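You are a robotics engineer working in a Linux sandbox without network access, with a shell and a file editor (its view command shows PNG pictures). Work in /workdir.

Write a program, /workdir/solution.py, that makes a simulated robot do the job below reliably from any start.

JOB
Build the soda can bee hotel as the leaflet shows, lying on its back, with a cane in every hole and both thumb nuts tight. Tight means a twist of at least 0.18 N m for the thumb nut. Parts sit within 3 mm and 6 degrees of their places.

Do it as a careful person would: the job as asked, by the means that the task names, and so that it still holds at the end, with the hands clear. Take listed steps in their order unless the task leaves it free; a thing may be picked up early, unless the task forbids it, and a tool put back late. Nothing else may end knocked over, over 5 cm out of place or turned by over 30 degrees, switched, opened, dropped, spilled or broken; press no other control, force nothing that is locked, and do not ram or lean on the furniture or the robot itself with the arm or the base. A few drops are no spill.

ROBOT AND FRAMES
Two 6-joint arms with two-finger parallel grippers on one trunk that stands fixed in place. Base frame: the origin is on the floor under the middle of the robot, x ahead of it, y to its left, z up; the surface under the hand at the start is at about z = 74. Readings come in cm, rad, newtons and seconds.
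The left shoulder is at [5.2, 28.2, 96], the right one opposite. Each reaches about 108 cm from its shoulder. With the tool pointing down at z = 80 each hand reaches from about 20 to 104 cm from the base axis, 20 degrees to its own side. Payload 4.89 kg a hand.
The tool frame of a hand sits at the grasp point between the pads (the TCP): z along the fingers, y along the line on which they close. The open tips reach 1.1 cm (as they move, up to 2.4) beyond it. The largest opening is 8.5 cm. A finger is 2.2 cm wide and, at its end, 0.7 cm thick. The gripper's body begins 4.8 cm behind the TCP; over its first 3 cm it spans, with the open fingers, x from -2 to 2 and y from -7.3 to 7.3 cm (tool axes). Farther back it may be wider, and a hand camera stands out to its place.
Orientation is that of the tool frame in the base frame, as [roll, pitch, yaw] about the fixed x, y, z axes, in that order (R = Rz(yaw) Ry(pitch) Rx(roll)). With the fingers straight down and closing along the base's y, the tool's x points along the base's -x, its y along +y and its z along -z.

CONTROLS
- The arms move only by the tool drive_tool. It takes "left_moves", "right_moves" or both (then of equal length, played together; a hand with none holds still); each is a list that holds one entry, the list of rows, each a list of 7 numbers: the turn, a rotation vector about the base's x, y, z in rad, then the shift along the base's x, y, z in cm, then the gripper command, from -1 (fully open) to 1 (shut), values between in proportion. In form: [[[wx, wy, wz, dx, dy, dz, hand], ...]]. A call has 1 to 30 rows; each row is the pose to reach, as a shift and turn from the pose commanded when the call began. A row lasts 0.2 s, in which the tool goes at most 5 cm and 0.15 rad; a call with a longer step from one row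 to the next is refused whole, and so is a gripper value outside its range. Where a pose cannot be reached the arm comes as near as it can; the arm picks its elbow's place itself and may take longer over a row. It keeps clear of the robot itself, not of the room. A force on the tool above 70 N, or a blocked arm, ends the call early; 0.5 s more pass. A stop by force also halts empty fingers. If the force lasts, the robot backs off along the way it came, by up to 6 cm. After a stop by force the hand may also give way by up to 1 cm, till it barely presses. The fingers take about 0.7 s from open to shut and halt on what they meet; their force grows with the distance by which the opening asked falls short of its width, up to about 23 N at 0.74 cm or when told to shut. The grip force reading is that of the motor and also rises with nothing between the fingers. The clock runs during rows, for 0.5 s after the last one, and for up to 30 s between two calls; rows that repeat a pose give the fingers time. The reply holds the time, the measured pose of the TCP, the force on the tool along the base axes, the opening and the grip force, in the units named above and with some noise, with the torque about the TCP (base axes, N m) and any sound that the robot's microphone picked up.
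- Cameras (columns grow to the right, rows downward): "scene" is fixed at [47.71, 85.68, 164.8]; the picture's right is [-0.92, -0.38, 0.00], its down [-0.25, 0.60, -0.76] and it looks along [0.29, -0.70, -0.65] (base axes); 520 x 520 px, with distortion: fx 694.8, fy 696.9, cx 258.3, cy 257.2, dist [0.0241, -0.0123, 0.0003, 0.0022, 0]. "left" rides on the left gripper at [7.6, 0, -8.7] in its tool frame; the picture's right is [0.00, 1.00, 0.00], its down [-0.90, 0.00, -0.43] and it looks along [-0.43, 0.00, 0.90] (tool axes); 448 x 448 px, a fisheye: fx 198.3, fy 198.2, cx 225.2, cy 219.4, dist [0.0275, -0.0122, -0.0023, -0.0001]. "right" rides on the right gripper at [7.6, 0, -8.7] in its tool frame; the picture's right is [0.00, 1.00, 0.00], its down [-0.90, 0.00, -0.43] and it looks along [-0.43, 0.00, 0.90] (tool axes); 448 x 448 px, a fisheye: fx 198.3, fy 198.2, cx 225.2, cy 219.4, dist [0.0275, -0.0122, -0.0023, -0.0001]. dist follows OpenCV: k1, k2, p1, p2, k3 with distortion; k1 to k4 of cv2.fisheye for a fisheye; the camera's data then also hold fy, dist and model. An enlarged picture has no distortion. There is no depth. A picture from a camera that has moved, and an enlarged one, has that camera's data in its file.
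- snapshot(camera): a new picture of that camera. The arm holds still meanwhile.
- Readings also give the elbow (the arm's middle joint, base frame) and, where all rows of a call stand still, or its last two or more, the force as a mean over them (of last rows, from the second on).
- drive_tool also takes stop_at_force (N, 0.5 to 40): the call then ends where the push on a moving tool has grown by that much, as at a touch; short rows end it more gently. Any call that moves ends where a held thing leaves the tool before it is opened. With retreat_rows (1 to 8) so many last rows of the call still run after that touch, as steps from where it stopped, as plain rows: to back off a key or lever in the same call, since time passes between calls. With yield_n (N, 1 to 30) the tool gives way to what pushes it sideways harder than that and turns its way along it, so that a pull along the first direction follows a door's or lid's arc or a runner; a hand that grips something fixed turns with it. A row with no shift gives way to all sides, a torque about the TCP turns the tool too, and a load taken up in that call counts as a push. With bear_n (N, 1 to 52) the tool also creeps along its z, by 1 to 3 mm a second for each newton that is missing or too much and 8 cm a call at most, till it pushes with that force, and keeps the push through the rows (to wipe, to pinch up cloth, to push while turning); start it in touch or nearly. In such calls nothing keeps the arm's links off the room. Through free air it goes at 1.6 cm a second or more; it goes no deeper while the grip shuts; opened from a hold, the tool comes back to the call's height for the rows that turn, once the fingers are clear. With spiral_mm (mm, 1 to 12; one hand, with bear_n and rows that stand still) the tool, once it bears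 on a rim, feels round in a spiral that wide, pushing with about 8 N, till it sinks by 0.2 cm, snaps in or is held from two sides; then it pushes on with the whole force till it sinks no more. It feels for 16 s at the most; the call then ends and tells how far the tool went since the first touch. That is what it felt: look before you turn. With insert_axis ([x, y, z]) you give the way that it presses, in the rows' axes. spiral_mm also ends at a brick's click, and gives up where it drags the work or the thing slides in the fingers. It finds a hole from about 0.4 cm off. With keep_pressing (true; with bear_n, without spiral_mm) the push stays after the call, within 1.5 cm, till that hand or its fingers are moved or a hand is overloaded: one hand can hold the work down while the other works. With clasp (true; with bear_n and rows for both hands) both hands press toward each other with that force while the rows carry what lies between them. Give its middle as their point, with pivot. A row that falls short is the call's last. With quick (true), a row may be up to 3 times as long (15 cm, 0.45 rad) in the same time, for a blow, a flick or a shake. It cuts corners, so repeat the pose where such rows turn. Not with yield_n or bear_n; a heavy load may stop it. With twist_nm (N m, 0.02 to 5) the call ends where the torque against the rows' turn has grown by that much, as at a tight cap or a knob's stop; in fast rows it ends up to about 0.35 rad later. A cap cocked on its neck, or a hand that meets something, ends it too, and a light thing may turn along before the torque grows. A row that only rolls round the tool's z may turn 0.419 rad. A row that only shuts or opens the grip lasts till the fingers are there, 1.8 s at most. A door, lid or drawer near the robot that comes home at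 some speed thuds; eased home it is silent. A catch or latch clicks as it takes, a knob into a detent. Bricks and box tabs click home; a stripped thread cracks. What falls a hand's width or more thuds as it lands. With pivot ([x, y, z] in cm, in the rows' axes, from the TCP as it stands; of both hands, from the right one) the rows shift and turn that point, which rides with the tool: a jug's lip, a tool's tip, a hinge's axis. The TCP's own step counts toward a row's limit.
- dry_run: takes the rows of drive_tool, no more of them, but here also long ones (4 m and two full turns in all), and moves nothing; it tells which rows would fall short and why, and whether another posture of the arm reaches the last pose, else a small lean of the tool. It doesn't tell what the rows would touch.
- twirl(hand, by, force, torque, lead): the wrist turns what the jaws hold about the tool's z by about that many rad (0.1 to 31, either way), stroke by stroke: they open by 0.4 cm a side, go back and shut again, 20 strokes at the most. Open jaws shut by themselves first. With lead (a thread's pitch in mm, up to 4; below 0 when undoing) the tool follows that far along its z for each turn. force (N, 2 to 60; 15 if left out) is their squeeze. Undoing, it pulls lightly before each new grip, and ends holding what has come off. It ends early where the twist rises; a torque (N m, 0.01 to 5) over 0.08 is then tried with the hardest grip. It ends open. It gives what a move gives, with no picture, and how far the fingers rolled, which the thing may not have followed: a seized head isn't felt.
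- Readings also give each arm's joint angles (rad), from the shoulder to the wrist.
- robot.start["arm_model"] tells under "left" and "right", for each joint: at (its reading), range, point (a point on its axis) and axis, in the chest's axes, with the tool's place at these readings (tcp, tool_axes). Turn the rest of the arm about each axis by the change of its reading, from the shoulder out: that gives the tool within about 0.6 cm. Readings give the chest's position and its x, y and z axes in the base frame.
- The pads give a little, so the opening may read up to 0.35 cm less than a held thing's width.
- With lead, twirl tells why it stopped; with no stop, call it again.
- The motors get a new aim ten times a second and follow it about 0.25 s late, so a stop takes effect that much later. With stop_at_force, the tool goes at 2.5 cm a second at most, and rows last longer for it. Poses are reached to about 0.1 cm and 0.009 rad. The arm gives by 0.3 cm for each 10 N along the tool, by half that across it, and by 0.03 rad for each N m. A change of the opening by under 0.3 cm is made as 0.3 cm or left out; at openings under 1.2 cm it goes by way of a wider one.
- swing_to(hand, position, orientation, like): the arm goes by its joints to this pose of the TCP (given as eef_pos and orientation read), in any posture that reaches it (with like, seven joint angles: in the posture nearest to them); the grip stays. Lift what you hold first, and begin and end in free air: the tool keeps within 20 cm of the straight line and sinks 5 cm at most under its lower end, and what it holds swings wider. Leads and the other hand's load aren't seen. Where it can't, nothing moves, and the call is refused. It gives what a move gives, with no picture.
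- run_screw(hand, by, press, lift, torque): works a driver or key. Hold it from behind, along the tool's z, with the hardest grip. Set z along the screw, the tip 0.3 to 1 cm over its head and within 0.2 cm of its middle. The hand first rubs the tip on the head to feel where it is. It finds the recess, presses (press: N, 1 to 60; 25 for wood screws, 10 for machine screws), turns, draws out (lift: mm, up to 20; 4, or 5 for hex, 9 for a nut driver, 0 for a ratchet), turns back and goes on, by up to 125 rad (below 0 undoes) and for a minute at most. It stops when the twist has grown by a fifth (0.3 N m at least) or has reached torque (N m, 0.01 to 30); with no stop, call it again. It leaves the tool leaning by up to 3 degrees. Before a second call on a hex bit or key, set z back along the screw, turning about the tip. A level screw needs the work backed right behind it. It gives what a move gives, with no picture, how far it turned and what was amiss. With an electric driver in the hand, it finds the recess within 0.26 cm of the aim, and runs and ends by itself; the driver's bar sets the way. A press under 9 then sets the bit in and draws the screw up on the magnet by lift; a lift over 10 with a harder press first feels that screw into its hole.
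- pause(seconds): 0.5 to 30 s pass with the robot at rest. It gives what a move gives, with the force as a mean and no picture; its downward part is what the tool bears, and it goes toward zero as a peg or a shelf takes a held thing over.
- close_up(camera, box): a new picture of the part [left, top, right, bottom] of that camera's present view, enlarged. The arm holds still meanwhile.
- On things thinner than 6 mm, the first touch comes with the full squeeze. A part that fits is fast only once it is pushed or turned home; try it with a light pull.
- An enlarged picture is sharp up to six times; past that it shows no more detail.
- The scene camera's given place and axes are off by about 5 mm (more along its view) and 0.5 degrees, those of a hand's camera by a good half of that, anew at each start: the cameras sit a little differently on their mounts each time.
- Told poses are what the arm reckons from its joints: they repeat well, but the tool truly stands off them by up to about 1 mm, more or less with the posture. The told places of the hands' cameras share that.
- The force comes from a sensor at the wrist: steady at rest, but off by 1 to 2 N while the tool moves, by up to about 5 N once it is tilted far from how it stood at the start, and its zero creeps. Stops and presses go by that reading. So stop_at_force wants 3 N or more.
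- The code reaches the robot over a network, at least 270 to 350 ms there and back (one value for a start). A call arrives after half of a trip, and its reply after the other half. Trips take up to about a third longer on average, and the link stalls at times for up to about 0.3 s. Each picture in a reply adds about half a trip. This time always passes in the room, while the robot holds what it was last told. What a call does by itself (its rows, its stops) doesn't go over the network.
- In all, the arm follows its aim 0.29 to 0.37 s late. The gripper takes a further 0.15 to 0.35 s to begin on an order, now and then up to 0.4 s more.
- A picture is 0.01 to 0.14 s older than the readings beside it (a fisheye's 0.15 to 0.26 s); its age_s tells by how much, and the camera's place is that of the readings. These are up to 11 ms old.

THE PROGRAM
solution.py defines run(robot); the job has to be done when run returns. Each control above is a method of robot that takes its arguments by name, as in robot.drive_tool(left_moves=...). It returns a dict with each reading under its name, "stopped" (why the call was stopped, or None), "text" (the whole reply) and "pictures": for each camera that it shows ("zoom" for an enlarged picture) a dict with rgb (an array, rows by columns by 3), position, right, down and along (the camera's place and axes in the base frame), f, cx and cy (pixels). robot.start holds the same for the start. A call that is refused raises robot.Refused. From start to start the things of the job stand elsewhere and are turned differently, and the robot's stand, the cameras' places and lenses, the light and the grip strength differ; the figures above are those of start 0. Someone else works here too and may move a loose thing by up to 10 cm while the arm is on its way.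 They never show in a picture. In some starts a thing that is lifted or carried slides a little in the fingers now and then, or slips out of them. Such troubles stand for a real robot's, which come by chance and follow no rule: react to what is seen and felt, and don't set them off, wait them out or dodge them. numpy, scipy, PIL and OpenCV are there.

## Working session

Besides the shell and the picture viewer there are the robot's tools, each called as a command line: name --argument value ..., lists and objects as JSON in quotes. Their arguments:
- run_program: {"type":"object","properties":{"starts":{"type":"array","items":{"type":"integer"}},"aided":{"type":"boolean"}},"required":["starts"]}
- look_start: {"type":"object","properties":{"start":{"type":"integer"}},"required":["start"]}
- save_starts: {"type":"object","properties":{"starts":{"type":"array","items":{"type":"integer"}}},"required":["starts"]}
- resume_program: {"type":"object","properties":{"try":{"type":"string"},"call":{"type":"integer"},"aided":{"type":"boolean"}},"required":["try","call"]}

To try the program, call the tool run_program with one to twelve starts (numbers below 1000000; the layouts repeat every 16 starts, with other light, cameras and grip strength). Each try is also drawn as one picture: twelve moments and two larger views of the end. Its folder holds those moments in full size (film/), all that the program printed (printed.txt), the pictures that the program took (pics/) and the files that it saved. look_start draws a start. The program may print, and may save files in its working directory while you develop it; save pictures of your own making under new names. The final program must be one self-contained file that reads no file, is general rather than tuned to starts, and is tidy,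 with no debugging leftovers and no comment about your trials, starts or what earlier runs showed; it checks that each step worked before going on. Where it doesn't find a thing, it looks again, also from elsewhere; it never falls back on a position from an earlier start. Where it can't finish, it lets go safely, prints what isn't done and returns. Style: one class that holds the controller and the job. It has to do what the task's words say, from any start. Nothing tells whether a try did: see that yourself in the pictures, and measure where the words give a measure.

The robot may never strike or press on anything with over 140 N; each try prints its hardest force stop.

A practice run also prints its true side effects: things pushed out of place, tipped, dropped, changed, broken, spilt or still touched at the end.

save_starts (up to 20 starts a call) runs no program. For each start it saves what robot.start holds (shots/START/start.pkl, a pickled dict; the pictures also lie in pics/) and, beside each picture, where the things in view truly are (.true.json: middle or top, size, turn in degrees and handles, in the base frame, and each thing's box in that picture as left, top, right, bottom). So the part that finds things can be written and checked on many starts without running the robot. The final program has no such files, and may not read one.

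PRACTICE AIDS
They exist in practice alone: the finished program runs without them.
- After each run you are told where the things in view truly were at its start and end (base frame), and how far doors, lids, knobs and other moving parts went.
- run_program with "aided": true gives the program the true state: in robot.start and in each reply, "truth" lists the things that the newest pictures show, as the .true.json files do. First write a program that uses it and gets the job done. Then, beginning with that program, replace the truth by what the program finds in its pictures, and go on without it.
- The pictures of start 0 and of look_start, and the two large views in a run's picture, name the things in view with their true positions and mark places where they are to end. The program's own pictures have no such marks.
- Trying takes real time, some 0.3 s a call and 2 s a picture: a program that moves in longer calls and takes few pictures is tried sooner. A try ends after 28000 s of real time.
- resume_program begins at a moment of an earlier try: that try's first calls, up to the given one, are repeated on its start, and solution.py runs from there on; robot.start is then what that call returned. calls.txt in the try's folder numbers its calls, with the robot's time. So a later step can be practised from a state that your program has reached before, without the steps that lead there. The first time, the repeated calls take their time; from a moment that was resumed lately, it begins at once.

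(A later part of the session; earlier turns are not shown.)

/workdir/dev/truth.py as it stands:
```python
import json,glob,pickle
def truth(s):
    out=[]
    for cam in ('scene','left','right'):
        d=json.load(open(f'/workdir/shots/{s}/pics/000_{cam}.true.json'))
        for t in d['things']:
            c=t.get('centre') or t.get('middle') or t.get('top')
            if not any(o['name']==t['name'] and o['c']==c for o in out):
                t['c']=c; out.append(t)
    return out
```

```bash
cd /workdir; sed -n 290,560p src/4_job.py
```

```text
                    self.shoot(hand, np.vstack([self.points([part]), near]))]
        self.check_load(hand, pictures)
        self.level(self.board)
        if not self.refit(self.board, pictures, (0.25, 0.25, 0.03, 0, 0, 0.02), False):
            raise RuntimeError("the back board is not where it was")
        if step.on is not self.board:
            self.refit(step.on, pictures, (0.04, 0.04, 0.01, 0, 0, 0.005), False)

    def over_seat(self, hand, step, height, lean=np.eye(4), rigid=False):
        """The tool's pose with the held part this high over its seat. The arm cannot make very small
        turns, so these are left out, and with rigid all of them: then the part is centred at the rim."""
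        now, anchor = self.pose(step.part), (0, 0, max(0, HANDLING[step.kind].entry - height))
        place = flat(z=height) @ self.pose(step.on) @ step.seat @ lean @ step.turn
        off = rotvec(place[:3, :3] @ now[:3, :3].T)
        if rigid or (norm(off[:2]) < 0.012 and abs(off[2]) < (0.006 if MODELS[step.kind].turns <= 2 else 0.05)):
            return frame(carry(place, anchor) - carry(now, anchor)) @ self.tool(hand)
        return place @ inv(step.part.local)

    def height_over_seat(self, step):
        return (self.pose(step.part) - self.pose(step.on) @ step.seat)[2, 3]

    def ease_roof(self, hand, step):
        """Presses lightly while the roof board's low corner slides into the slot and on to its end, then rights
        the board against that end. Tells how far the hand sank."""
        along, across, to_eave, _ = stage = ROOF_START
        seat, tool = flat(z=HANDLING[step.kind].entry) @ self.board.local @ step.seat, self.tool(hand)
        grip = inv(seat @ roof_lean(step.side, *stage)) @ tool
        for times, stages in (((0, 8, 11, 27), [(along, across, to_eave, 0.12)] * 2 + [(along, 0, 0.15, 0.04)]),
                              ((0, 16, 23, 26), [(0, 0, 0.35, 0.03)] * 2 + [(0, 0, 0.2, 0)])):
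            path = np.transpose([np.interp(range(31), times, column) for column in np.transpose([stage] + stages)])
            poses = [seat @ roof_lean(step.side, *at) @ grip for at in path]
            self.drive(hand, [np.r_[rotvec(pose[:3, :3] @ poses[0][:3, :3].T), (pose - poses[0])[:3, 3]]
                              for pose in poses[1:]], bear_n=5, insert_axis=[0, 0, -1])
            stage = stages[-1]
        return (tool - self.tool(hand))[2, 3]

    def set_in(self, hand, step):
        """Lines the held part up over its seat and lowers it under a force guard."""
        way, roof = HANDLING[step.kind], step.kind == "roof board"
        release = release_height(way, inv(step.part.local))
        step.turn = self.best_turn(hand, step, release)
        lean = roof_lean(step.side, *ROOF_START) if roof else np.eye(4)
        aside = flat(0.55 * step.side * roof) @ lean
        self.travel(hand, self.aloft(hand, self.over_seat(hand, step, way.hover, aside)))
        self.sight(hand, step)
        if roof:
            self.move(hand, self.over_seat(hand, step, RIDGE_Z + 0.5 - FLOOR_Z, aside))
            self.sight(hand, step)
        if self.move(hand, self.over_seat(hand, step, way.hover + 0.2, aside), pace=0.5, stop_at_force=5):
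            raise RuntimeError(f"the way to the {step.kind}'s seat is blocked")
        for attempt in range(6):
            aim = flat(*0.05 * attempt ** 0.6 * np.array([np.cos(2.4 * attempt), np.sin(2.4 * attempt)])) @ lean
            self.sight(hand, step)
            for tries in range(4):
                goal = self.over_seat(hand, step, way.hover, aim, tries > 1)
                if np.allclose(goal[:2], self.tool(hand)[:2], 0, [1e-4, 1e-4, 1e-4, way.play]):
                    break
                self.move(hand, flat(z=0.4) @ goal, goal, pace=1.0)
                if tries == 0:
                    self.sight(hand, step)
            entered = self.over_seat(hand, step, way.entry - 0.7, aim, True)
            stopped = self.move(hand, entered, pace=0.12, stop_at_force=4)
            sunk = self.ease_roof(hand, step) if roof else 0.0
            if not roof and not stopped:
                self.move(hand, self.over_seat(hand, step, release or -0.2, aim, True), pace=0.3, stop_at_force=5)
            self.check_load(hand)
            if self.height_over_seat(step) < release + way.short or sunk > 1.1:
                return
            self.move(hand, flat(z=way.hover + 0.4 - self.height_over_seat(step)) @ self.tool(hand), pace=0.5)
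        raise RuntimeError(f"the {step.kind} does not go in")

    def spin(self, hand, angle):
        """Turns a loose nut by an angle, then opens, winds back by a full stroke and grips it again."""
        way, axis = HANDLING["thumb nut"], self.tool(hand)[:3, 2]
        ahead = np.linspace(0, angle, 1 + int(np.ceil(angle / 0.415)))
        back = np.linspace(angle, angle - STROKE, 14)
        sink = THREAD_PITCH * angle / (2 * np.pi)
        turns = [(turn, way.closed) for turn in ahead] + [(turn, way.width + 1.1) for turn in back]
        turns.append((back[-1], way.closed))
        self.call("drive_tool", **{hand + "_moves": [[[*map(float, axis * turn), 0, 0, -sink, 1 - gap / 4.25]
                                                      for turn, gap in turns]]})

    def tighten(self, hand, push, seated):
        """One stroke on a nut, bearing down so that the board stays put. Gives the highest torque felt
        and whether the pads slid down to the plate, where they would feign a torque."""
        idle, top = self.reading[hand + "_moment"][2], self.tool(hand)[2, 3]
        press, torques = dict(bear_n=push, keep_pressing=True), [0.0]
        for _ in range(14):
            if seated:
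                self.roll(hand, -0.15 if torques[-1] < 0.1 else -0.07, **press)
            else:
                seated = self.roll(hand, self.wrist(hand) - 2.2, 0.2, twist_nm=0.08, **press)
            if top - self.tool(hand)[2, 3] > 0.8:
                return max(torques), True
            torques.append(self.reading[hand + "_moment"][2] - idle)
            seated = seated or torques[-1] > 0.06
            stalled = len(torques) > 4 and max(torques[-3:]) < max(torques[:-3]) + 0.02
            if not seated or stalled or torques[-1] >= NUT_TORQUE or self.wrist(hand) > ROLL_LIMIT:
                break
        return max(torques), False

    def spin_down(self, hand):
        """Spins a nut that has just been set on its stud most of the way down."""
        for angle in [float(np.clip(STROKE / 2 - self.wrist(hand), 0.1, STROKE))] + [STROKE] * 5:
            self.spin(hand, angle)

    def screw(self, hand, step):
        """Takes a nut on its stud anew for each stroke until it is tight."""
        nut, way, stud = step.part, HANDLING[step.kind], step.seat[:2, 3]
        push, highest, enough = self.reading[hand + "_finger_force"] / 3, 0.0, NUT_TORQUE
        self.jaws(hand, way.width + 1.2)
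        for _ in range(12):
            self.roll(hand, self.wrist(hand) + 2.8, rise=0.8)
            nut.local = flat(*stud, nut.local[2, 3])
            if not self.spot(hand, nut, 0.3, (0.03, 0.03, 0.25)):
                raise RuntimeError("the thumb nut is not on its stud")
            height = max(NUT_Z + 0.1, nut.local[2, 3] - 0.1) + 0.2 + way.grasps[0, 0, 2, 3]
            self.move(hand, frame(carry(self.board.local, (*stud, height)) - self.tool(hand)[:3, 3]) @ self.tool(hand))
            self.jaws(hand, way.closed)
            torque, slid = self.tighten(hand, push, highest > 0.12)
            self.set_grip(way.width + 1.2, hand)
            self.drive(hand, [(0, 0, 0, 0, 0, 0.5)] * 4)
            highest, push = max(highest, torque), push * (0.7 if slid else 1.2 if torque > 0.12 else 1)
            if highest >= enough:
                print(f"thumb nut tightened to {highest:.2f} N m")
                return
            enough = max(0.21, enough - 0.03 * (highest > 0.12))
        raise RuntimeError("the thumb nut does not tighten")

    def misfit(self, step, high=0.35):
        """How far a part is from its seat, as a share of what can be told apart from being in it."""
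        off = inv(self.pose(step.on) @ step.seat) @ self.pose(step.part)
        shift = carry(off, MODELS[step.kind].middle) - MODELS[step.kind].middle
        return max(norm(shift[:2]) / 0.45, -shift[2] / 0.35, shift[2] / high, tilt_of(off) / 0.1)

    def fit_part(self, step):
        """Does whatever a step still needs, and looks whether its part then sits as it should."""
        part, nut = step.part, step.kind == "thumb nut"
        if part.parent is not step.on:
            if part.parent not in HANDS:
                self.pick_up(step)
            hand = part.parent
            self.set_in(hand, step)
            self.attach(part, step.on)
            if nut:
                self.spin_down(hand)
                part.local = flat(z=0.1) @ step.seat
        elif nut:
            plan = self.plan(part, self.pose(part))
            hand = plan.hand
            self.take(part, plan)
        else:
            return
        if nut:
            self.screw(hand, step)
        else:
            self.jaws(hand, HANDLING[step.kind].width + 1.0)
        self.rise(hand, 4)
        part.local = step.seat.copy()
        if not self.spot(hand, part, 0.15, (0.06, 0.06, 0.15), HANDLING[step.kind].sure) or self.misfit(step) > 1:
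            raise RuntimeError(f"the {step.kind} is not in its seat")

    def back_off(self):
        """Lifts the hands that are down among the parts, opening those that are not carrying one."""
        for hand in HANDS:
            if self.tool(hand)[2, 3] < TRAVEL + 4:
                if not self.load(hand):
                    self.jaws(hand, min(8.5, self.gap(hand) + 1.0))
                self.rise(hand, 4)

    def find_again(self, step, pictures):
        """Looks for a step's part in its seat, where it came from and wherever it may have got to."""
        part, shape, options = step.part, MODELS[step.kind], []
        upright = [self.pose(step.on) @ step.seat, self.pose(step.source)]
        if shape.around is not None and self.search(part, pictures):
            upright.append(part.local)
        for slack, bonus, poses in ((0.1, 0.1, upright), (0.3, 0.0, self.guesses(part, pictures))):
            for part.local in poses:
                share = self.fit(part, pictures, np.repeat([slack, slack / shape.radius], 3))
                if share > 0.45 and self.points([part])[:, 2].min() > TABLE - 1.5:
                    options.append((share * self.nearness(part.local[:3, 3]) + bonus, part.local))
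        for _, part.local in sorted(options, key=lambda option: -option[0])[:3]:
            share = self.inspect(part)
            seated = self.misfit(step, 1.0 if part.kind == "thumb nut" else 0.35) <= 1
            if share >= (HANDLING[part.kind].sure if seated else SEEN):
                if seated:
                    self.attach(part, step.on)
                return True
        part.local = NOWHERE
        return False

    def recover(self, step):
        """After a mishap: frees the hands and finds out where things are now."""
        part = step.part
        carried = part.parent in HANDS and self.holds(part.parent, part)
        if not carried:
            part.parent, part.local = None, NOWHERE
        self.back_off()
        for again in range(3):
            pictures = self.survey(again)
            for thing in [self.board] if carried else self.things:
                shape = MODELS[thing.kind]
                if thing.parent is None and thing is not part and shape.around is not None:
                    if not self.refit(thing, pictures, (0.3, 0.3, 0.03, 0, 0, 0.02 * (shape.turns <= 2))):
                        self.search(thing, pictures)
            if carried or self.find_again(step, pictures):
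                return
        raise RuntimeError(f"cannot find the {part.kind}")

    # ---------------------------------------------------------------- the job

    def list_steps(self):
        """The leaflet's steps in order, each a part and its seat on the board or on the face plate."""
        def parts(kind):
            return [thing for thing in self.things if thing.kind == kind]

        def add(kind, seats, on=self.board):
            for part, seat in zip(parts(kind), seats):
                self.steps.append(SimpleNamespace(kind=kind, part=part, seat=seat, on=on, side=np.sign(seat[0, 3]),
                                                  source=SimpleNamespace(**vars(part)), done=False))

        add("can sleeve", [flat(z=FLOOR_Z)])
        add("face plate", [flat(z=PLATE_Z)])
        add("thumb nut", [flat(side * STUD_X, 0, NUT_Z) for side in (-1, 1)])
        add("cane", [flat(x, y, CAN_FLOOR_Z - PLATE_Z) for x, y in HOLES], parts("face plate")[0])
        add("roof board", [flat(*slope_point(side, 7.31, 1.08), FLOOR_Z, -side * np.pi / 4) for side in (-1, 1)])

    def do_step(self, step):
        """Works at a step until it is done, finding out how things stand after each mishap."""
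        for attempt in range(6):
            try:
                if attempt:
                    self.recover(step)
                self.make_room([other for other in self.steps if not other.done])
                self.fit_part(step)
                step.done = True
                return
            except (RuntimeError, self.robot.Refused) as mishap:
                print(mishap)
        raise RuntimeError(f"the {step.kind} could not be fitted")

    def let_go(self):
        """Puts a part that is still held back where it was taken from, and takes the hands away."""
        for step in self.steps:
            hand = step.part.parent
            if hand in HANDS:
                self.travel(hand, self.aloft(hand, step.source.tool))
                self.move(hand, step.source.tool, pace=0.4, stop_at_force=5)
                step.part.parent, step.part.local = None, NOWHERE
        self.back_off()
        for hand in HANDS:
            self.park(hand)

    def build(self):
        try:
            self.find_parts()
            self.list_steps()
            for step in self.steps:
                self.do_step(step)
            print("the bee hotel is built")
        except (RuntimeError, self.robot.Refused) as mishap:
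            left = ", ".join(step.kind for step in self.steps if not step.done)
            print(f"{mishap}; not done: {left or 'the whole job'}")
        self.let_go()


def run(robot):
    BeeHotelBuilder(robot).build()
```

```bash
cd /workdir; cat src/3_eyes.py
```

```text
    # ---------------------------------------------------------------- things

    def add(self, kind, local, parent=None):
        """A thing whose pose is given in its parent's frame: another thing's, a hand's or the base's."""
        thing = SimpleNamespace(kind=kind, local=local, parent=parent, number=len(self.things))
        self.things.append(thing)
        return thing

    def pose(self, thing, tools=None):
        if thing.parent is None:
            return thing.local
        if thing.parent in HANDS:
            return (tools or {}).get(thing.parent, self.tool(thing.parent)) @ thing.local
        return self.pose(thing.parent, tools) @ thing.local

    def children(self, thing):
        return [other for other in self.things if other.parent is thing]

    def family(self, thing):
        """The thing and what it holds, each with its pose in the thing's frame."""
        return [(thing, np.eye(4))] + [(child, child.local) for child in self.children(thing)]

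    def points(self, things):
        return np.vstack([np.zeros((0, 3))] + [carry(self.pose(thing), MODELS[thing.kind].points) for thing in things])

    # ---------------------------------------------------------------- pictures

    @staticmethod
    def told_camera(picture):
        axes = np.array([picture["right"], picture["down"], picture["along"]]).T
        return frame(picture["position"], Rotation.from_matrix(axes).as_matrix())

    def learn_cameras(self):
        self.call("pause", seconds=0.5)
        for hand in HANDS:
            self.lens[hand] = self.robot.snapshot(camera=hand)["pictures"][hand]
            self.mount[hand] = inv(self.tool(hand)) @ self.told_camera(self.lens[hand])

    def camera(self, picture):
        return picture.told @ self.camera_fix[picture.hand]

    def shoot(self, hand, points, border=1.0):
        """A close-up from the hand's camera that holds the points with a border around them."""
        seen = carry(inv(self.tool(hand) @ self.mount[hand] @ self.camera_fix[hand]), points)
        depth = seen[:, 2:].clip(3)
        low = ((seen[:, :2] - border) / depth).min(0).clip(-1.1, 0.9)
        high = ((seen[:, :2] + border) / depth).max(0).clip(-0.9, 1.1)
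        half = max((high - low).max() / 2, 0.17)
        lens = self.lens[hand]
        matrix = np.array([[lens["f"], 0, lens["cx"]], [0, lens["fy"], lens["cy"]], [0, 0, 1]])
        corners = cv2.fisheye.distortPoints(((low + high) / 2 + oblong(half, half))[None], matrix,
                                            np.array(lens["dist"], float))[0]
        box = np.clip(np.round(np.sort(corners, 0)[1:3].ravel()), 0, len(lens["rgb"]) - 1)
        zoom = self.robot.close_up(camera=hand, box=[int(value) for value in box])["pictures"]["zoom"]
        told = self.told_camera(zoom)
        return SimpleNamespace(hand=hand, told=told, tool=told @ inv(self.mount[hand]), gap=self.gap(hand),
                               f=zoom["f"], centre=np.array([zoom["cx"], zoom["cy"]]), colours=None, ridges=None,
                               image=cv2.GaussianBlur(zoom["rgb"].astype(np.float32), (0, 0), 0.9))

    @staticmethod
    def pixels(picture, seen):
        return seen[..., :2] / seen[..., 2:].clip(0.5) * picture.f + picture.centre

    @staticmethod
    def sample(image, pixels):
        pixels = pixels.astype(np.float32)
        return cv2.remap(image, pixels[..., 0], pixels[..., 1], cv2.INTER_LINEAR)

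    @staticmethod
    def colour_maps(picture):
        """How much each pixel is of each colour, judged against the grey of the table."""
        if picture.colours is None:
            red, green, blue = np.moveaxis(picture.image + 8, -1, 0)
            redder, bluer = np.log(red / green), np.log(blue / green)
            table = (abs(redder - 0.03) < 0.12) & (abs(bluer + 0.05) < 0.14) & (green > 90)
            if not table.any():
                table = green > 0
            redder, bluer = redder - np.median(redder[table]), bluer - np.median(bluer[table])
            light = green / np.median(green[table])
            colour = ramp(np.hypot(redder, bluer), 0.12, 0.22)
            is_red = ramp(redder, 0.36, 0.48)
            picture.colours = {
                "colour": colour, "grey": 1 - colour, "red": is_red, "teal": ramp(-redder, 0.18, 0.32),
                "warm": ramp(-bluer, 0.12, 0.22) * (1 - is_red),
                "yellow": ramp(-bluer - 1.4 * abs(redder), 0.1, 0.25),
                "dark": ramp(-light, -0.6, -0.45) * ramp(bluer, -0.2, -0.1) * ramp(redder, -0.4, -0.3)}
        return picture.colours

    @staticmethod
    def ridge_maps(picture):
        """Edge strength across eight directions, saturating a little above the picture's grain."""
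        if picture.ridges is None:
            down, right = np.gradient(picture.image, axis=(0, 1))
            picture.grain = 2.5 * np.median(np.sqrt((down ** 2 + right ** 2).sum(2) / 2)) + 1.0
            angles = np.arange(8, dtype=np.float32) * np.float32(np.pi / 8)
            strength = np.array([norm(np.cos(a) * right + np.sin(a) * down, axis=2) for a in angles]) ** 2
            strength /= strength + np.float32(2 * picture.grain) ** 2
            picture.ridges = strength - 0.5 * np.roll(strength, 4, 0)
        return picture.ridges

    # ---------------------------------------------------------------- measuring

    def visible_edges(self, thing, picture, whole):
        """The edge samples of a thing, in its own frame, that the picture can show."""
        tools = {picture.hand: picture.tool}
        pose, camera = self.pose(thing, tools), self.camera(picture)
        edges = []
        for member, local in self.family(thing)[:None if whole else 1]:
            shape, eye = MODELS[member.kind], (inv(pose @ local) @ camera)[:3, 3]
            samples = np.vstack([shape.edges] + [flanks(rod, eye) for rod in shape.rods])
            edges.append(np.c_[carry(local, samples[:, :3]), samples[:, 3:] @ local[:3, :3].T])
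        edges = np.vstack(edges)
        points = carry(pose, edges[:, :3])
        pixels = self.pixels(picture, carry(inv(camera), points))
        inside = ((pixels > 4) & (pixels < np.array(picture.image.shape[1::-1]) - 5)).all(1)
        solids = [carry_solids(self.pose(other, tools), MODELS[other.kind].solids) for other in self.things]
        solids.append(carry_solids(picture.tool, gripper_solids(picture.gap)[:-1]))
        return edges[inside][~hidden(points[inside], camera[:3, 3], np.vstack(solids))]

    def linearise(self, picture, pivot, edges):
        """For edges given in the pivot's frame: their pixels and normals, and how far a twist of the
        pivot or of the camera moves them along those normals."""
        view = inv(self.camera(picture)) @ pivot
        seen = carry(view, edges[:, :3])
        pixels = self.pixels(picture, seen)
        tangent = self.pixels(picture, carry(view, edges[:, :3] + 0.01 * edges[:, 3:])) - pixels
        normal = np.c_[-tangent[:, 1], tangent[:, 0]] / norm(tangent, axis=1).clip(1e-9)[:, None]
        pull = np.c_[normal, -(normal * seen[:, :2]).sum(1) / seen[:, 2]] * picture.f / seen[:, 2:]
        local = pull @ view[:3, :3]
        return pixels, normal, np.c_[local, np.cross(edges[:, :3], local), -pull, -np.cross(seen, pull)]

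    def nearest_edges(self, picture, pixels, normal, window):
        """How far along each normal the picture has an edge, and how far that can be trusted."""
        self.ridge_maps(picture)
        steps = np.arange(-window - 1, window + 1.01, 0.5)
        line = pixels[:, None] + steps[:, None] * normal[:, None]
        beside = 1.5 * np.c_[-normal[:, 1], normal[:, 0]][:, None]
        profile = sum(self.sample(picture.image, line + k * beside) for k in (-1, 0, 1)) / 3
        slope = norm(profile[:, 2:] - profile[:, :-2], axis=2)
        before, middle, after, steps = slope[:, :-2], slope[:, 1:-1], slope[:, 2:], steps[2:-2]
        merit = ((middle > before) & (middle >= after)) * np.sqrt(middle) * np.exp(-(steps / window) ** 2)
        best = np.arange(len(merit)), merit.argmax(1)
        bend = np.minimum(before[best] - 2 * middle[best] + after[best], -1e-6)
        offset = steps[best[1]] + np.clip(0.25 * (before[best] - after[best]) / bend, -0.25, 0.25)
        return offset, (merit[best] > 0) * ramp(middle[best] / picture.grain, 0.7, 2.5)

    def fit(self, thing, pictures, spread, whole=True, camera_spread=np.zeros(6)):
        """Moves a thing until its edges lie on those in the pictures; gives the share that do.

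        spread tells how far off it may be, as a twist about its middle in the base's axes, or about
        the pads in the tool's axes for a held thing. With camera_spread the camera's mounting is
        corrected as well, beginning with what each picture says by itself.
        """
        hand = pictures[0].hand
        start = self.pose(thing, {hand: pictures[0].tool})
        parent, fix = start @ inv(thing.local), self.camera_fix[hand]
        pivot = frame(carry(start, MODELS[thing.kind].middle))
        if thing.parent in HANDS:
            pivot = parent @ flat(z=HANDLING[thing.kind].inset)
        inner, spread, change = inv(pivot) @ start, np.r_[spread, camera_spread] + 1e-6, np.zeros(12)

        def place():
            thing.local = inv(parent) @ pivot @ twist(change[:6]) @ inner
            self.camera_fix[hand] = fix @ twist(change[6:])
            return pivot @ twist(change[:6])

        def look():
            found = [(picture, self.visible_edges(thing, picture, whole)) for picture in pictures]
            return [(picture, np.c_[carry(inner, edges[:, :3]), edges[:, 3:] @ inner[:3, :3].T])
                    for picture, edges in found if len(edges) >= 12]

        windows = (40, 7, 5, 4, 3, 2, 2) if np.any(camera_spread) else (4, 3, 2, 2)
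        views = look()
        if views and not np.any(camera_spread):
            change[:6] = self.sweep(views, pivot, 2.5 * spread[:6])
        for window in windows:
            now = place()
            views = look() if window in (7, 4, 3) else views
            if not views:
                return 0.0
            rows, offsets, trust = [], [], []
            for picture, edges in views:
                pixels, normal, jacobian = self.linearise(picture, now, edges)
                coarse = max(1.0, np.median(norm(jacobian[:, 6:8], axis=1)) / 45)
                offset, weight = self.nearest_edges(picture, pixels, normal, window * coarse)
                if window == 40:
                    offset = jacobian[:, :6] @ self.sweep([(picture, edges)], now, 2.5 * spread[:6] + spread[6:])
                rows, offsets, trust = rows + [jacobian / coarse], offsets + [offset / coarse], trust + [weight]
            weights = np.concatenate([weight * min(2, 150 / len(weight)) for weight in trust])
            jacobian, offset, step = np.vstack(rows), np.concatenate(offsets), np.zeros(12)
            for _ in range(4):
                weight = weights / (1 + ((offset - jacobian @ step) / (window / 4)) ** 2)
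                step = np.linalg.solve(jacobian.T @ (jacobian * weight[:, None]) + np.diag(spread ** -2),
                                       jacobian.T @ (weight * offset) - change / spread ** 2)
            change += step
        place()
        return float(np.mean((abs(offset - jacobian @ step) < 1.3) * np.minimum(1, 2 * np.concatenate(trust))))

    def sweep(self, views, pivot, reach):
        """The twist within reach that lays the most edges on the pictures', from ever finer grids."""
        views = [(picture, edges[::1 + len(edges) * len(views) // 500]) for picture, edges in views]
        lines = [self.linearise(picture, pivot, edges) for picture, edges in views]
        jacobian = np.vstack([line[2][:, :6] for line in lines])
        _, gains, axes = np.linalg.svd(jacobian * reach / np.sqrt(len(jacobian)), full_matrices=False)
        best, spans = np.zeros(6), gains
        for _ in range(6):
            if spans.max() < 1.5:
                break
            step = next(step for step in np.geomspace(0.8, 2 * spans.max(), 50)
                        if np.prod(2 * np.round(spans / step) + 1) <= 2500)
            counts = np.round(spans / step)
            grid = np.stack(np.meshgrid(*[np.arange(-n, n + 1) * step for n in counts]), -1).reshape(-1, 6)
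            twists = best + (grid / gains.clip(1e-9)) @ axes * reach
            score = 0
            for (picture, edges), (_, normal, _) in zip(views, lines):
                maps = np.array([cv2.GaussianBlur(one, (0, 0), 0.7 * step) for one in self.ridge_maps(picture)])
                seen = carry(inv(self.camera(picture)) @ pivot @ twist(twists), edges[:, :3])
                at = np.round(self.pixels(picture, seen)).astype(int).clip(0, np.array(maps.shape[:0:-1]) - 1)
                direction = np.round(np.arctan2(normal[:, 1], normal[:, 0]) * 8 / np.pi).astype(int) % 8
                score = score + maps[direction, at[..., 1], at[..., 0]].sum(1)
            best = twists[np.argmax(score * (1 - 0.04 * ((twists / reach) ** 2).sum(1)))]
            spans = np.minimum(spans, 1.2 * step)
        return best

    def refit(self, thing, pictures, spread, whole=True, needed=SEEN):
        """Fits a thing, and leaves it where it was unless the pictures show it."""
        before = thing.local
        if self.fit(thing, pictures, spread, whole) >= needed:
            return True
        thing.local = before
        return False

    # ---------------------------------------------------------------- searching

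    CELL, CORNER, CELLS = 0.4, np.array([44.0, -58.0]), (180, 260)

    def cell_places(self, z=0.0):
        x, y = np.meshgrid(*[np.arange(count) * self.CELL for count in self.CELLS], indexing="ij")
        return np.stack([x + self.CORNER[0], y + self.CORNER[1], np.full(x.shape, TABLE + z)], -1)

    def look_up(self, pictures, colour, places):
        """How much of a colour each picture shows at a grid of places, and which of them it sees."""
        maps, valid = [], []
        for picture in pictures:
            if not hasattr(picture, "clear"):
                rows, columns = np.mgrid[:picture.image.shape[0]:4, :picture.image.shape[1]:4] + 1.5
                rays = np.c_[(np.c_[columns.ravel(), rows.ravel()] - picture.centre) / picture.f, np.ones(rows.size)]
                camera = inv(picture.tool) @ self.camera(picture)
                covered = hidden(carry(camera, 30 * rays), camera[:3, 3], gripper_solids(picture.gap)[:-1])
                picture.clear = cv2.resize(cv2.erode(np.float32(~covered).reshape(rows.shape), np.ones((3, 3))),
                                           picture.image.shape[1::-1])
            pixels = self.pixels(picture, carry(inv(self.camera(picture)), places))
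            maps.append(self.sample(self.colour_maps(picture)[colour], pixels))
            valid.append(self.sample(picture.clear, pixels) > 0.99)
        return np.array(maps), np.array(valid)

    def candidates(self, thing, pictures, count):
        """The likeliest poses of a thing that rests on the table, judged by its colours."""
        groups = {}
        for member, local in self.family(thing):
            for colour, points in MODELS[member.kind].colours.items():
                groups.setdefault((member.kind, colour), []).append(carry(local, points))
        groups[None, "grey"] = [MODELS[thing.kind].around]
        layers, pad = {}, 40
        turns = MODELS[thing.kind].turns
        yaws = np.arange(0, 2 * np.pi / turns, np.pi / 36) if turns <= 2 else np.zeros(1)
        scores = np.ones((len(yaws),) + self.CELLS, np.float32)
        for (_, colour), points in groups.items():
            points = np.vstack(points)
            levels = np.round(points[:, 2] * 2) / 2
            for level in set(levels) - {level for name, level in layers if name == colour}:
                maps, valid = self.look_up(pictures, colour, self.cell_places(level))
                layers[colour, level] = np.pad(np.float32(((maps * valid).sum(0) + 0.03) / (valid.sum(0) + 0.1)), pad)
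            for score, yaw in zip(scores, yaws):
                cells = np.round(carry(flat(yaw=yaw), points)[:, :2] / self.CELL).astype(int) + pad
                score *= sum(layers[colour, level][i:i + self.CELLS[0], j:j + self.CELLS[1]]
                             for (i, j), level in zip(cells, levels)) / len(points)
        places, found = self.cell_places(), []
        scores[:, self.taken(places, thing)] = 0
        for _ in range(count):
            k, i, j = np.unravel_index(scores.argmax(), scores.shape)
            found.append((scores[k, i, j] ** (1 / len(groups)), flat(*places[i, j], yaws[k])))
            near = norm(places - places[i, j], axis=-1) < 2.5
            scores[(abs(wrap(yaws - yaws[k])) < 0.5)[:, None, None] & near] = 0
        return found

    def taken(self, places, thing):
        """Which places on the table lie under something other than this thing."""
        feet = [carry_solids(other.local, MODELS[other.kind].solids[0]) for other in self.things
                if other is not thing and other.parent is None]
        return outside(places * (1, 1, 0) + (0, 0, TABLE + 0.7), feet + [prism(oblong(1, 1), 0, 1)]) < 0

    def search(self, thing, pictures):
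        """Looks for a thing all over the table; tells whether it was found."""
        best, before, shape = (0.0, thing.local), thing.local, MODELS[thing.kind]
        for match, thing.local in self.candidates(thing, pictures, 6):
            if match > 0.4:
                for slack in (0.7, 0.3):
                    share = self.fit(thing, pictures, (slack, slack, 0.03, 0, 0, 0.08 * slack * (shape.turns <= 2)))
                free = not self.taken(carry(thing.local, shape.middle), thing)
                if free and share > 0.45 and share * match > best[0]:
                    best = share * match, thing.local
        thing.local = best[1]
        return best[1] is not before

    def mark_strays(self, part, picture):
        """Maps how much a picture speaks for a part by its colour, leaving out other things of that colour."""
        tint, explained = MODELS[part.kind].tint, np.zeros(picture.image.shape[:2], np.uint8)
        for thing in sorted(self.things, key=lambda thing: self.points([thing])[:, 2].max()):
            if thing is not part and MODELS[thing.kind].tint:
                pixels = self.pixels(picture, carry(inv(self.camera(picture)), self.points([thing])))
                cv2.fillConvexPoly(explained, cv2.convexHull(np.int32(pixels)), int(MODELS[thing.kind].tint == tint))
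        stray = np.where(cv2.dilate(explained, np.ones((5, 5))), -0.05, self.colour_maps(picture)[tint] - 0.35)
        picture.colours["stray"] = cv2.GaussianBlur(np.float32(stray), (0, 0), 1.5)

    def beyond_bench(self, points):
        """How far points lie outside the stretch of table that the parts spanned at the start."""
        return (points[..., :2] @ self.bench[:, :2].T + self.bench[:, 2]).max(-1)

    def nearness(self, points):
        return 1 / (1 + (self.beyond_bench(points).clip(0) / 12) ** 2)

    def relief(self):
        """For each cell of the table, the height of the highest thing at or next to it."""
        heights = np.full(self.CELLS, TABLE, np.float32)
        points = self.points(thing for thing in self.things if thing.parent not in HANDS)
        np.maximum.at(heights, self.cells_of(points), points[:, 2])
        return cv2.dilate(heights, np.ones((7, 7)))

    def cells_of(self, points):
        cells = np.round((points[..., :2] - self.CORNER) / self.CELL).astype(int).clip(0, np.array(self.CELLS) - 1)
        return cells[..., 0], cells[..., 1]

    def likeness(self, pictures, relief, points):
        """For bodies given by their points: how well they cover the stray colour while they rest on something."""
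        total = 0
        for picture in pictures:
            seen = carry(inv(self.camera(picture)), points)
            pixels = self.pixels(picture, seen)
            offsets = (pixels - pixels.mean(1, keepdims=True)) * seen[..., 2:].mean(1, keepdims=True) / picture.f
            area = np.sqrt(abs(np.linalg.det(np.swapaxes(offsets, 1, 2) @ offsets)))
            total += area * self.sample(picture.colours["stray"] * picture.clear, pixels).mean(1)
        afloat = (points[..., 2] - relief[self.cells_of(points)]).min(1)
        return (total * ramp(points[..., 2].min(1), TABLE - 1, TABLE) * ramp(-afloat, -3, -0.5)
                * self.nearness(points.mean(1)))

    def guesses(self, part, pictures, count=3):
        """Poses at any tilt in which a part best explains the stray colour, bred from random ones."""
        for picture in pictures:
            self.mark_strays(part, picture)
        shape, relief, chance, found = MODELS[part.kind], self.relief(), np.random.default_rng(0), []
        body = chance.uniform(shape.points.min(0), shape.points.max(0), (600, 3))
        body = body[outside(body, shape.solids) < 0][:100] - shape.middle
        scatter = np.r_[0.3 + 0.1 * np.ptp(body, axis=0), 0.3, 0.3, 0.3]
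        places = np.vstack([self.cell_places(z)[::2, ::2] for z in np.arange(0.7, 14, 0.9)])
        maps, valid = self.look_up(pictures, "stray", places)
        weights = ((maps * valid).sum(0).clip(0) / (valid.sum(0) + 1)) ** 4 * self.nearness(places)
        weights = (weights * (places[..., 2] < relief[self.cells_of(places)] + shape.radius + 0.5)).ravel() + 1e-9
        places = places.reshape(-1, 3)
        for _ in range(count):
            poses = frame(chance.choice(places, 6000, p=weights / weights.sum()),
                          Rotation.from_quat(chance.normal(size=(6000, 4))).as_matrix())
            for step in np.geomspace(1, 0.06, 14):
                best = poses[np.argsort(-self.likeness(pictures, relief, carry(poses, body)))[:60]]
                poses = np.vstack([best, best.repeat(20, 0) @ twist(step * scatter * chance.normal(size=(1200, 6)))])
            found.append(best[0] @ frame(-shape.middle))
            weights[norm(places - best[0, :3, 3], axis=1) < shape.radius + 2] = 1e-9
        return found

    def circle_over(self, hand, thing, stations):
        """Close-ups of a thing from above, one for each roll of the hand and height over the travelling height."""
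        base = self.arms[hand].base[:2]
        way = carry(self.pose(thing), MODELS[thing.kind].middle)[:2] - base
        place, pictures = base + way * min(1, 83 / norm(way)), []
        heading = self.posture(hand, hand_pose((*place, TRAVEL)))[1]
        for roll, height in stations:
            self.travel(hand, hand_pose((*place, TRAVEL + height), heading + roll))
            pictures.append(self.shoot(hand, self.points([thing]), 1.5))
        return pictures

    def survey(self, again=0):
        """Pictures of the whole table from four places, which differ with each new attempt."""
        pictures = []
        for hand, side in zip(HANDS, (-1, 1)):
            if self.load(hand):
                continue
            self.set_grip(8.5, hand)
            for x, y in ((66, 25), (73, 4)):
                place = np.array([x + 4 * np.sin(2.0 * again), side * (y + 4 * np.sin(1.3 * again)), TABLE + 34])
                self.travel(hand, hand_pose(place, 0.0, 0.15))
                for shift in (-13, 13):
                    middle = np.array([79, place[1] + shift, TABLE])
                    pictures.append(self.shoot(hand, middle + np.c_[oblong(25, 15), np.full(4, 3)], 0))
        return pictures
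```

```bash
cd /workdir; cat dev/hook.py; cat dev/inject.py; cat dev.sh; cat dev/rec.sh; cat dev/off.py
```

```text
# ---- development hook (not part of the final program)
import pickle, time, traceback, os, faulthandler
_RESUME=None; _FATAL=[]; _T0=time.time(); _DOG=open('watchdog.txt','w')
_NAME={'back board':'back board','can sleeve':'lined can sleeve','face plate':'drilled face plate','thumb nut':'thumb nut','roof rack':'board holder','cane holder':'cane holder','cane':'bamboo cane','roof board':'roof board'}
_LOG=open('log.txt','w'); _B=BeeHotelBuilder; _S=SimpleNamespace(depth=0,calls=0,pics=0,quiet=0)
def _f(v,n=2): return '['+' '.join(f'{x:.{n}f}' for x in np.ravel(v))+']'
def _log(b,*a):
    print(f"{b.reading.get('time',0):6.1f} c{_S.calls:<4}"+' '*_S.depth,*a,file=_LOG,flush=True)
def _true(b,t):
    T=[o for o in b.reading.get('truth') or [] if o['name']==_NAME.get(t.kind)]
    if not T: return ''
    c=carry(b.pose(t),(0,4,6.17) if t.kind=='back board' else (0,0,MODELS[t.kind].points[:,2].max()/2))
    o=min(T,key=lambda o:norm(np.array(o['centre'])-c))
    return f"err{_f(c-o['centre'])} tilt{o['tilt']}"
def _wrap(name,before=None,after=None):
    f=getattr(_B,name)
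    def g(b,*a,**k):
        if before: _log(b,name,before(b,*a,**k)); _S.depth+=1
        try: r=f(b,*a,**k)
        except RuntimeError as e:
            if not hasattr(e,'seen'): e.seen=1; _log(b,'!! TROUBLE',name,e); print('TROUBLE',_S.calls,e)
            if any(w in str(e) for w in _FATAL): raise ValueError(str(e))
            raise
        finally: _S.depth-=bool(before)
        if after:
            m=after(b,r,*a,**k)
            if m: _log(b,name,m)
        return r
    setattr(_B,name,g)
def _fit(b,thing,pictures,spread,*a,_fit=_B.fit,**k):
    old=b.pose(thing); r=_fit(b,thing,pictures,spread,*a,**k); new=b.pose(thing); m=MODELS[thing.kind].middle
    if not _S.quiet: _log(b,'fit',thing.kind,'held' if thing.parent in HANDS else '',f'{r:.2f} d{_f(carry(new,m)-carry(old,m))} r{_f(np.degrees(rotvec(new[:3,:3]@old[:3,:3].T)),1)}',_true(b,thing),'p',*[p.n for p in pictures][:3])
    return r
_B.fit=_fit
def _shoot(b,*a,_shoot=_B.shoot,**k):
    p=_shoot(b,*a,**k); p.n=_S.calls-1
    q=SimpleNamespace(**{k:v for k,v in p.__dict__.items() if k!='image'})
    with open('states.pkl','ab') as f: pickle.dump((p.n,q,b.things,b.camera_fix,{k:v for k,v in b.reading.items() if k not in('pictures','text','arm_model')}),f)
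    return p
_B.shoot=_shoot
def _st(b,h): return f"{h[0]} at{_f(b.reading[h+'_eef_pos'])} F{_f(b.reading[h+'_wrist_force'],1)} Mz{b.reading[h+'_moment'][2]:.2f} gap{b.gap(h):.2f} q6 {b.reading[h+'_joint angles'][6]:.2f}"
def _mv(b,r,h,*w,**k):
    e=(b.tool(h)-w[-1])[:3,3]; a=np.degrees(norm(rotvec(b.tool(h)[:3,:3]@w[-1][:3,:3].T)))
    if r or 'stop_at_force' in k or norm(e)>.2 or a>.9: return f"{_st(b,h)} off{_f(e)} {a:.1f}deg {str(r or '')[:50]}"
_wrap('move',after=_mv)
_wrap('roll',after=lambda b,r,h,angle,*a,**k:f"{angle:.2f} {_st(b,h)} {str(r or '')[:40]}")
_wrap('jaws',after=lambda b,r,h,g:f"{g:.1f} {_st(b,h)} f{b.reading[h+'_finger_force']}")
_wrap('plan',after=lambda b,r,p,s:f"{p.kind} {r.hand} cost {r.cost:.1f} lean {-np.degrees(np.arcsin(r.grasp[2,0])):.0f} at{_f(r.grasp[:3,3],1)} flip {r.flip[2,2]<0} toolz{_f((b.pose(p)@r.flip@r.grasp)[:3,2])}")
_wrap('calibrate',after=lambda b,r,h:f"{h} {r} {_f(b.camera_fix[h][:3,3])} {_f(np.degrees(rotvec(b.camera_fix[h][:3,:3])))}")
_wrap('board_goal',after=lambda b,r,st:f"{_f((r-b.board.local)[:2,3],1)} {np.degrees(wrap(yaw_of(r)-yaw_of(b.board.local))):.0f} strain {b.strain(st[0],b.board.local):.1f}->{b.strain(st[0],r):.1f}")
_wrap('call',after=lambda b,r,n,**k:n=='twirl' and f"twirl {_st(b,k['hand'])} {r['stopped']} {[l for l in r['text'].splitlines() if not l.startswith(('left','right_','chest','time','right joints'))]}")
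_wrap('spin',after=lambda b,r,h,a:f"{a:.1f} {_st(b,h)} {b.reading['stopped'] or ''}")
_wrap('misfit',after=lambda b,r,s,*a:f"{s.kind} {r:.2f}")
_wrap('fit_part',before=lambda b,s,*a:'== '+s.kind)
_wrap('find_again',after=lambda b,r,s,p:f'{r} {s.part.parent and s.part.parent.kind} at{_f(carry(b.pose(s.part),MODELS[s.kind].middle),1)} axis{_f(b.pose(s.part)[:3,2])} {_true(b,s.part)}')
_wrap('ease_roof',after=lambda b,r,h,s:f'{_st(b,h)} sunk {r:.2f} height {b.height_over_seat(s):.2f} {b.reading["stopped"]}')
_wrap('tighten',after=lambda b,r,h,p,s:f'push {p:.1f} torque {r[0]:.2f} slid {r[1]}')
for _n in ('inspect','recover','take','set_in','screw','slide_board','survey','locate'): _wrap(_n,before=lambda b,*a,**k:'')
def _search(b,thing,*a,_search=_B.search,**k):
    _S.quiet=1; r=_search(b,thing,*a,**k); _S.quiet=0; _log(b,'search',thing.kind,r,_f(thing.local[:3,3],1),_true(b,thing)); return r
_B.search=_search
class _Robot:
    def __init__(s,r): s._r=r; s.start=r.start; s.Refused=r.Refused; s.b=None
    def __getattr__(s,n):
        f=getattr(s._r,n)
        def g(**k):
            if _S.calls>2500 or time.time()-_T0>3600: raise SystemExit('too long')
            faulthandler.dump_traceback_later(600,exit=True,file=_DOG); _S.calls+=1; r=f(**k); faulthandler.dump_traceback_later(150,exit=True,file=_DOG)
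            if 'truth' in r: s.b.reading['truth']=r['truth']
            return r
        return g
def _dump(b,name,**more):
    d={k:v for k,v in b.__dict__.items() if k not in('robot','find_parts','list_steps')}
    pickle.dump(dict(state=d,calls=_S.calls,**more),open(name,'wb'))
def _map(b,pics,_map=_B.map_bench):
    _map(b,pics); _dump(b,'survey.pkl',pics=[SimpleNamespace(**{**{k:v for k,v in p.__dict__.items() if k!='clear'},'image':np.round(p.image*4).astype(np.uint16),'colours':None,'ridges':None}) for p in pics])
_B.map_bench=_map
def _room(b,steps,_room=_B.make_room):
    _dump(b,f'at{_S.calls}.pkl'); _room(b,steps)
_B.make_room=_room
_SKIP={}
def _do(b,s,_do=_B.do_step):
    if not s.done: _do(b,s)
_B.do_step=_do
def _list(b,_list=_B.list_steps):
    _list(b); skip=_SKIP.get(tuple(b.robot.start['left_eef_pos']),_SKIP.get(None,()))
    b.steps=[s for s in b.steps if s.kind not in skip]
_B.list_steps=_list
def run(robot):
    r=_Robot(robot); t0=time.process_time()
    if _RESUME:
        d=pickle.load(open(_RESUME,'rb')); b=r.b=_B.__new__(_B); b.__dict__.update(d['state']); b.robot=r; b.find_parts=b.list_steps=lambda:None; _S.calls=d['calls']; _dump(b,'at0.pkl')
    else: b=r.b=_B(r)
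    try: b.build()
    except Exception: print(traceback.format_exc().splitlines()[-1]); open('error.txt','w').write(traceback.format_exc())
    faulthandler.cancel_dump_traceback_later(); print('done',sum(s.done for s in b.steps),'cpu',round(time.process_time()-t0))

# ---- drop injection (development only): _PLAN = [(kind, index, drops), ...]
_I=SimpleNamespace(left=None,drops=0,rng=None)
def _list2(b,_list=_B.list_steps):
    _list(b); out=[]
    seed=int(abs(sum(b.robot.start['left_eef_pos'])*1000+b.things[0].local[0,3]*1e4)); _I.rng=np.random.default_rng(seed)
    for kind,i,drops in _PLAN(_I.rng):
        s=[s for s in b.steps if s.kind==kind][i]; s.drops=drops; out.append(s)
    b.steps=out
_B.list_steps=_list2
def _pick(b,s,_pick=_B.pick_up):
    _I.rng=_I.rng or np.random.default_rng(_S.calls)
    _I.left=None
    if getattr(s,'drops',0)>0: s.drops-=1; _I.left=int(_I.rng.integers(4,24))
    _pick(b,s)
_B.pick_up=_pick
def _drive(b,hand,rows,_drive=_B.drive,**o):
    part=b.load(hand)
    if _I.left is None or not part: return _drive(b,hand,rows,**o)
    if _I.left>=len(rows) and not o: _I.left-=len(rows); return _drive(b,hand,rows,**o)
    k=0 if o else _I.left; _I.left=None; way=HANDLING[part.kind]
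    rows=[np.zeros(6)]*4 if o else (list(rows)+[rows[-1]]*4)[:k+4]
    b.call('drive_tool',**{hand+'_moves':[[[*map(float,r),b.grip[hand] if i<k else 1-(way.width+.7)/4.25] for i,r in enumerate(rows)]]})
    _log(b,'DROP',part.kind,_f(b.tool(hand)[:3,3],1)); b.call('pause',seconds=.8); _drive(b,hand,[np.zeros(6)]*2)
    return 'held thing left'
_B.drive=_drive
def _do2(b,s,_do=_B.do_step):
    n=[0]; rec=b.recover
    def once(step):
        n[0]+=1
        if n[0]>_TRIES: raise ValueError('given up')
        rec(step)
    b.recover=once; dump=globals()['_dump']
    def d(b,name,**m):
        r=b.__dict__.pop('recover'); dump(b,name,**m); b.recover=r
    globals()['_dump']=d
    try: _do(b,s); _log(b,'RESULT',s.kind,'ok',n[0])
    except (RuntimeError,ValueError) as e:
        if isinstance(e,ValueError) and 'given up' not in str(e): raise
        _log(b,'RESULT',s.kind,'FAILED',n[0]); b.let_go(); s.done=True
    finally: del b.recover; globals()['_dump']=dump
_B.do_step=_do2
_TRIES=2
#!/bin/bash
# dev.sh [at-file]  -> solution.py with hook (optionally resuming)
cd /workdir; ./mk.sh src/*.py dev/hook.py; [ -n "$1" ] && echo "_RESUME='/workdir/$1'" >> solution.py; python3 -m py_compile solution.py
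#!/bin/bash
# rec.sh run-prefix : condensed recovery log
for r in /workdir/runs/$1*; do echo "== $(basename $r)"; grep -E "DROP|RESULT|TROUBLE|find_again|plan .* flip" $r/log.txt | awk '/DROP/{on=1} on{print} /RESULT/{on=0}' | sed -E 's/^ *[0-9.]+ //; s/ +/ /g' | cut -c1-${2:-140}; done
"""offline helpers: load src and a saved survey"""
import glob,pickle,sys,time
sys.path.insert(0,'/workdir'); sys.path.insert(0,'/workdir/dev')
exec(''.join(open(f).read() for f in sorted(glob.glob('/workdir/src/*.py'))))
from truth import truth
import mont
def _fixb(b):
    if b.bench is not None and b.bench.shape[1]==2: b.bench=ConvexHull(b.bench).equations
def load_survey(path):
    d=pickle.load(open(path,'rb'))
    b=BeeHotelBuilder.__new__(BeeHotelBuilder); b.__dict__.update(d['state']); _fixb(b)
    for p in d['pics']: p.image=p.image.astype(np.float32)/4
    return b,d['pics']
def overlay(b,p,things=None,scale=1):
    im=cv2.resize(p.image.clip(0,255).astype(np.uint8),None,fx=scale,fy=scale,interpolation=cv2.INTER_CUBIC)
    for t in things or b.things:
        e=b.visible_edges(t,p,False)
        px=b.pixels(p,carry(inv(b.camera(p))@b.pose(t,{p.hand:p.tool}),e[:,:3]))
        for u,v in (px+.5)*scale-.5:
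            im[int(round(v)),int(round(u))]=(0,0,255)
    return im
def load_states(run):
    """{call: (builder, picture)} for every shot of a dev run"""
    from PIL import Image
    import os
    out={}; f=open(run+'/states.pkl','rb'); base=pickle.load(open(run+'/'+sorted(x for x in os.listdir(run) if x.startswith('at'))[0],'rb'))['state']
    files=sorted(glob.glob(run+'/pics/*_zoom.png'),key=lambda p:int(p.split('/')[-1].split('_')[0])); k=0
    for fn in files:
        try: n,q,things,fix,reading=pickle.load(f)
        except EOFError: break
        b=BeeHotelBuilder.__new__(BeeHotelBuilder); b.__dict__.update(base); b.things,b.camera_fix,b.reading=things,fix,reading; b.board=things[0]; _fixb(b)
        q.file=fn; out[n]=(b,q)
    return out
def pic(q):
    q.image=cv2.GaussianBlur(cv2.imread(q.file)[...,::-1].astype(np.float32),(0,0),.9); return q
```

```bash
cd /workdir; ls runs/027_start25 | head -30; grep -n -E "TROUBLE|find_again|UNDO" runs/027_start25/log.txt | head -20; echo; grep -h -B1 -A1 UNDO runs/027_start2[26]/log.txt | cut -c1-200; for s in 9 11; do echo == $s; grep -A7 -E " inspect" runs/025_start$s/log.txt | grep -E "thumb nut|find_again" | grep tilt180 | cut -c1-150 | head -24; done
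```

```text
at112.pkl
at126.pkl
at159.pkl
at179.pkl
at199.pkl
at219.pkl
at239.pkl
at39.pkl
at66.pkl
at93.pkl
calls.txt
film
film.png
log.txt
pics
printed.txt
solution.py
states.pkl
survey.pkl
watchdog.txt
25: 101.9 c44     !! TROUBLE take the can sleeve is not where it was
48: 151.7 c66    find_again True None at[67.6 -20.1 78.3] axis[0.00 0.00 1.00] err[-0.01 -0.06 0.05] tilt0
93: 225.5 c104    !! TROUBLE set_in the back board is not where it was
127: 286.8 c137    !! TROUBLE set_in the thumb nut has slipped out
148: 336.1 c159   find_again True None at[75.2 -24.8 74.5] axis[0.02 -0.01 -1.00] err[-0.06 0.03 -0.01] tilt180
152: 336.1 c159    !! TROUBLE take the thumb nut lies where the fingers cannot take it
172: 383.6 c179   find_again True None at[75.3 -24.8 74.4] axis[-0.05 0.02 -1.00] err[-0.03 0.02 -0.05] tilt180
176: 383.6 c179    !! TROUBLE take the thumb nut lies where the fingers cannot take it
196: 431.6 c199   find_again True None at[75.3 -24.8 74.5] axis[0.02 -0.03 -1.00] err[-0.04 0.04 0.03] tilt180
200: 431.6 c199    !! TROUBLE take the thumb nut lies where the fingers cannot take it
220: 477.4 c219   find_again True None at[75.2 -24.8 74.5] axis[0.03 -0.03 -1.00] err[-0.06 0.03 0.03] tilt180
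224: 477.4 c219    !! TROUBLE take the thumb nut lies where the fingers cannot take it
244: 524.2 c239   find_again True None at[75.3 -24.8 74.5] axis[0.04 0.01 -1.00] err[-0.04 0.04 0.02] tilt180
248: 524.2 c239    !! TROUBLE take the thumb nut lies where the fingers cannot take it

 505.6 c224  roll 0.05 l at[80.65 4.89 88.16] F[0.1 -0.3 12.1] Mz-0.06 gap2.60 q6 -0.41 
 505.6 c224  UNDO [0.09 0.06 0.01 -0.02 -0.07 0.21 0.23 0.24 0.19 0.18 0.13 0.07]
 509.6 c226  plan thumb nut right cost 1.3 lean -0 at[0.0 0.0 2.9] flip False toolz[0.01 0.00 -1.00]
--
 548.7 c250  roll 0.05 r at[80.11 -4.58 88.33] F[-2.8 -1.4 13.0] Mz0.01 gap2.75 q6 0.41 
 548.7 c250  UNDO [0.18 0.15 0.11 0.08 0.04 0.04 0.03 0.03 0.02 0.02 0.02 -0.01]
 552.6 c252  fit_part == cane
--
 574.6 c259  roll 0.05 l at[81.25 1.00 88.38] F[-3.3 2.1 13.4] Mz-0.01 gap2.60 q6 -0.41 
 574.6 c259  UNDO [0.17 0.16 0.09 0.06 0.05 0.01 0.01 -0.01 0.00 -0.01 0.00 0.00]
 578.5 c261  plan thumb nut left cost 1.9 lean -0 at[0.0 0.0 2.9] flip False toolz[-0.02 0.01 -1.00]
--
 610.2 c284  roll 0.05 l at[71.73 0.75 88.21] F[-2.9 1.9 11.3] Mz-0.01 gap2.60 q6 -0.41 
 610.2 c284  UNDO [-0.12 0.18 0.26 0.23 0.17 0.15 0.10 0.09 0.06 0.03 0.03 0.05]
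 614.0 c286  fit_part == cane
== 9
== 11
```

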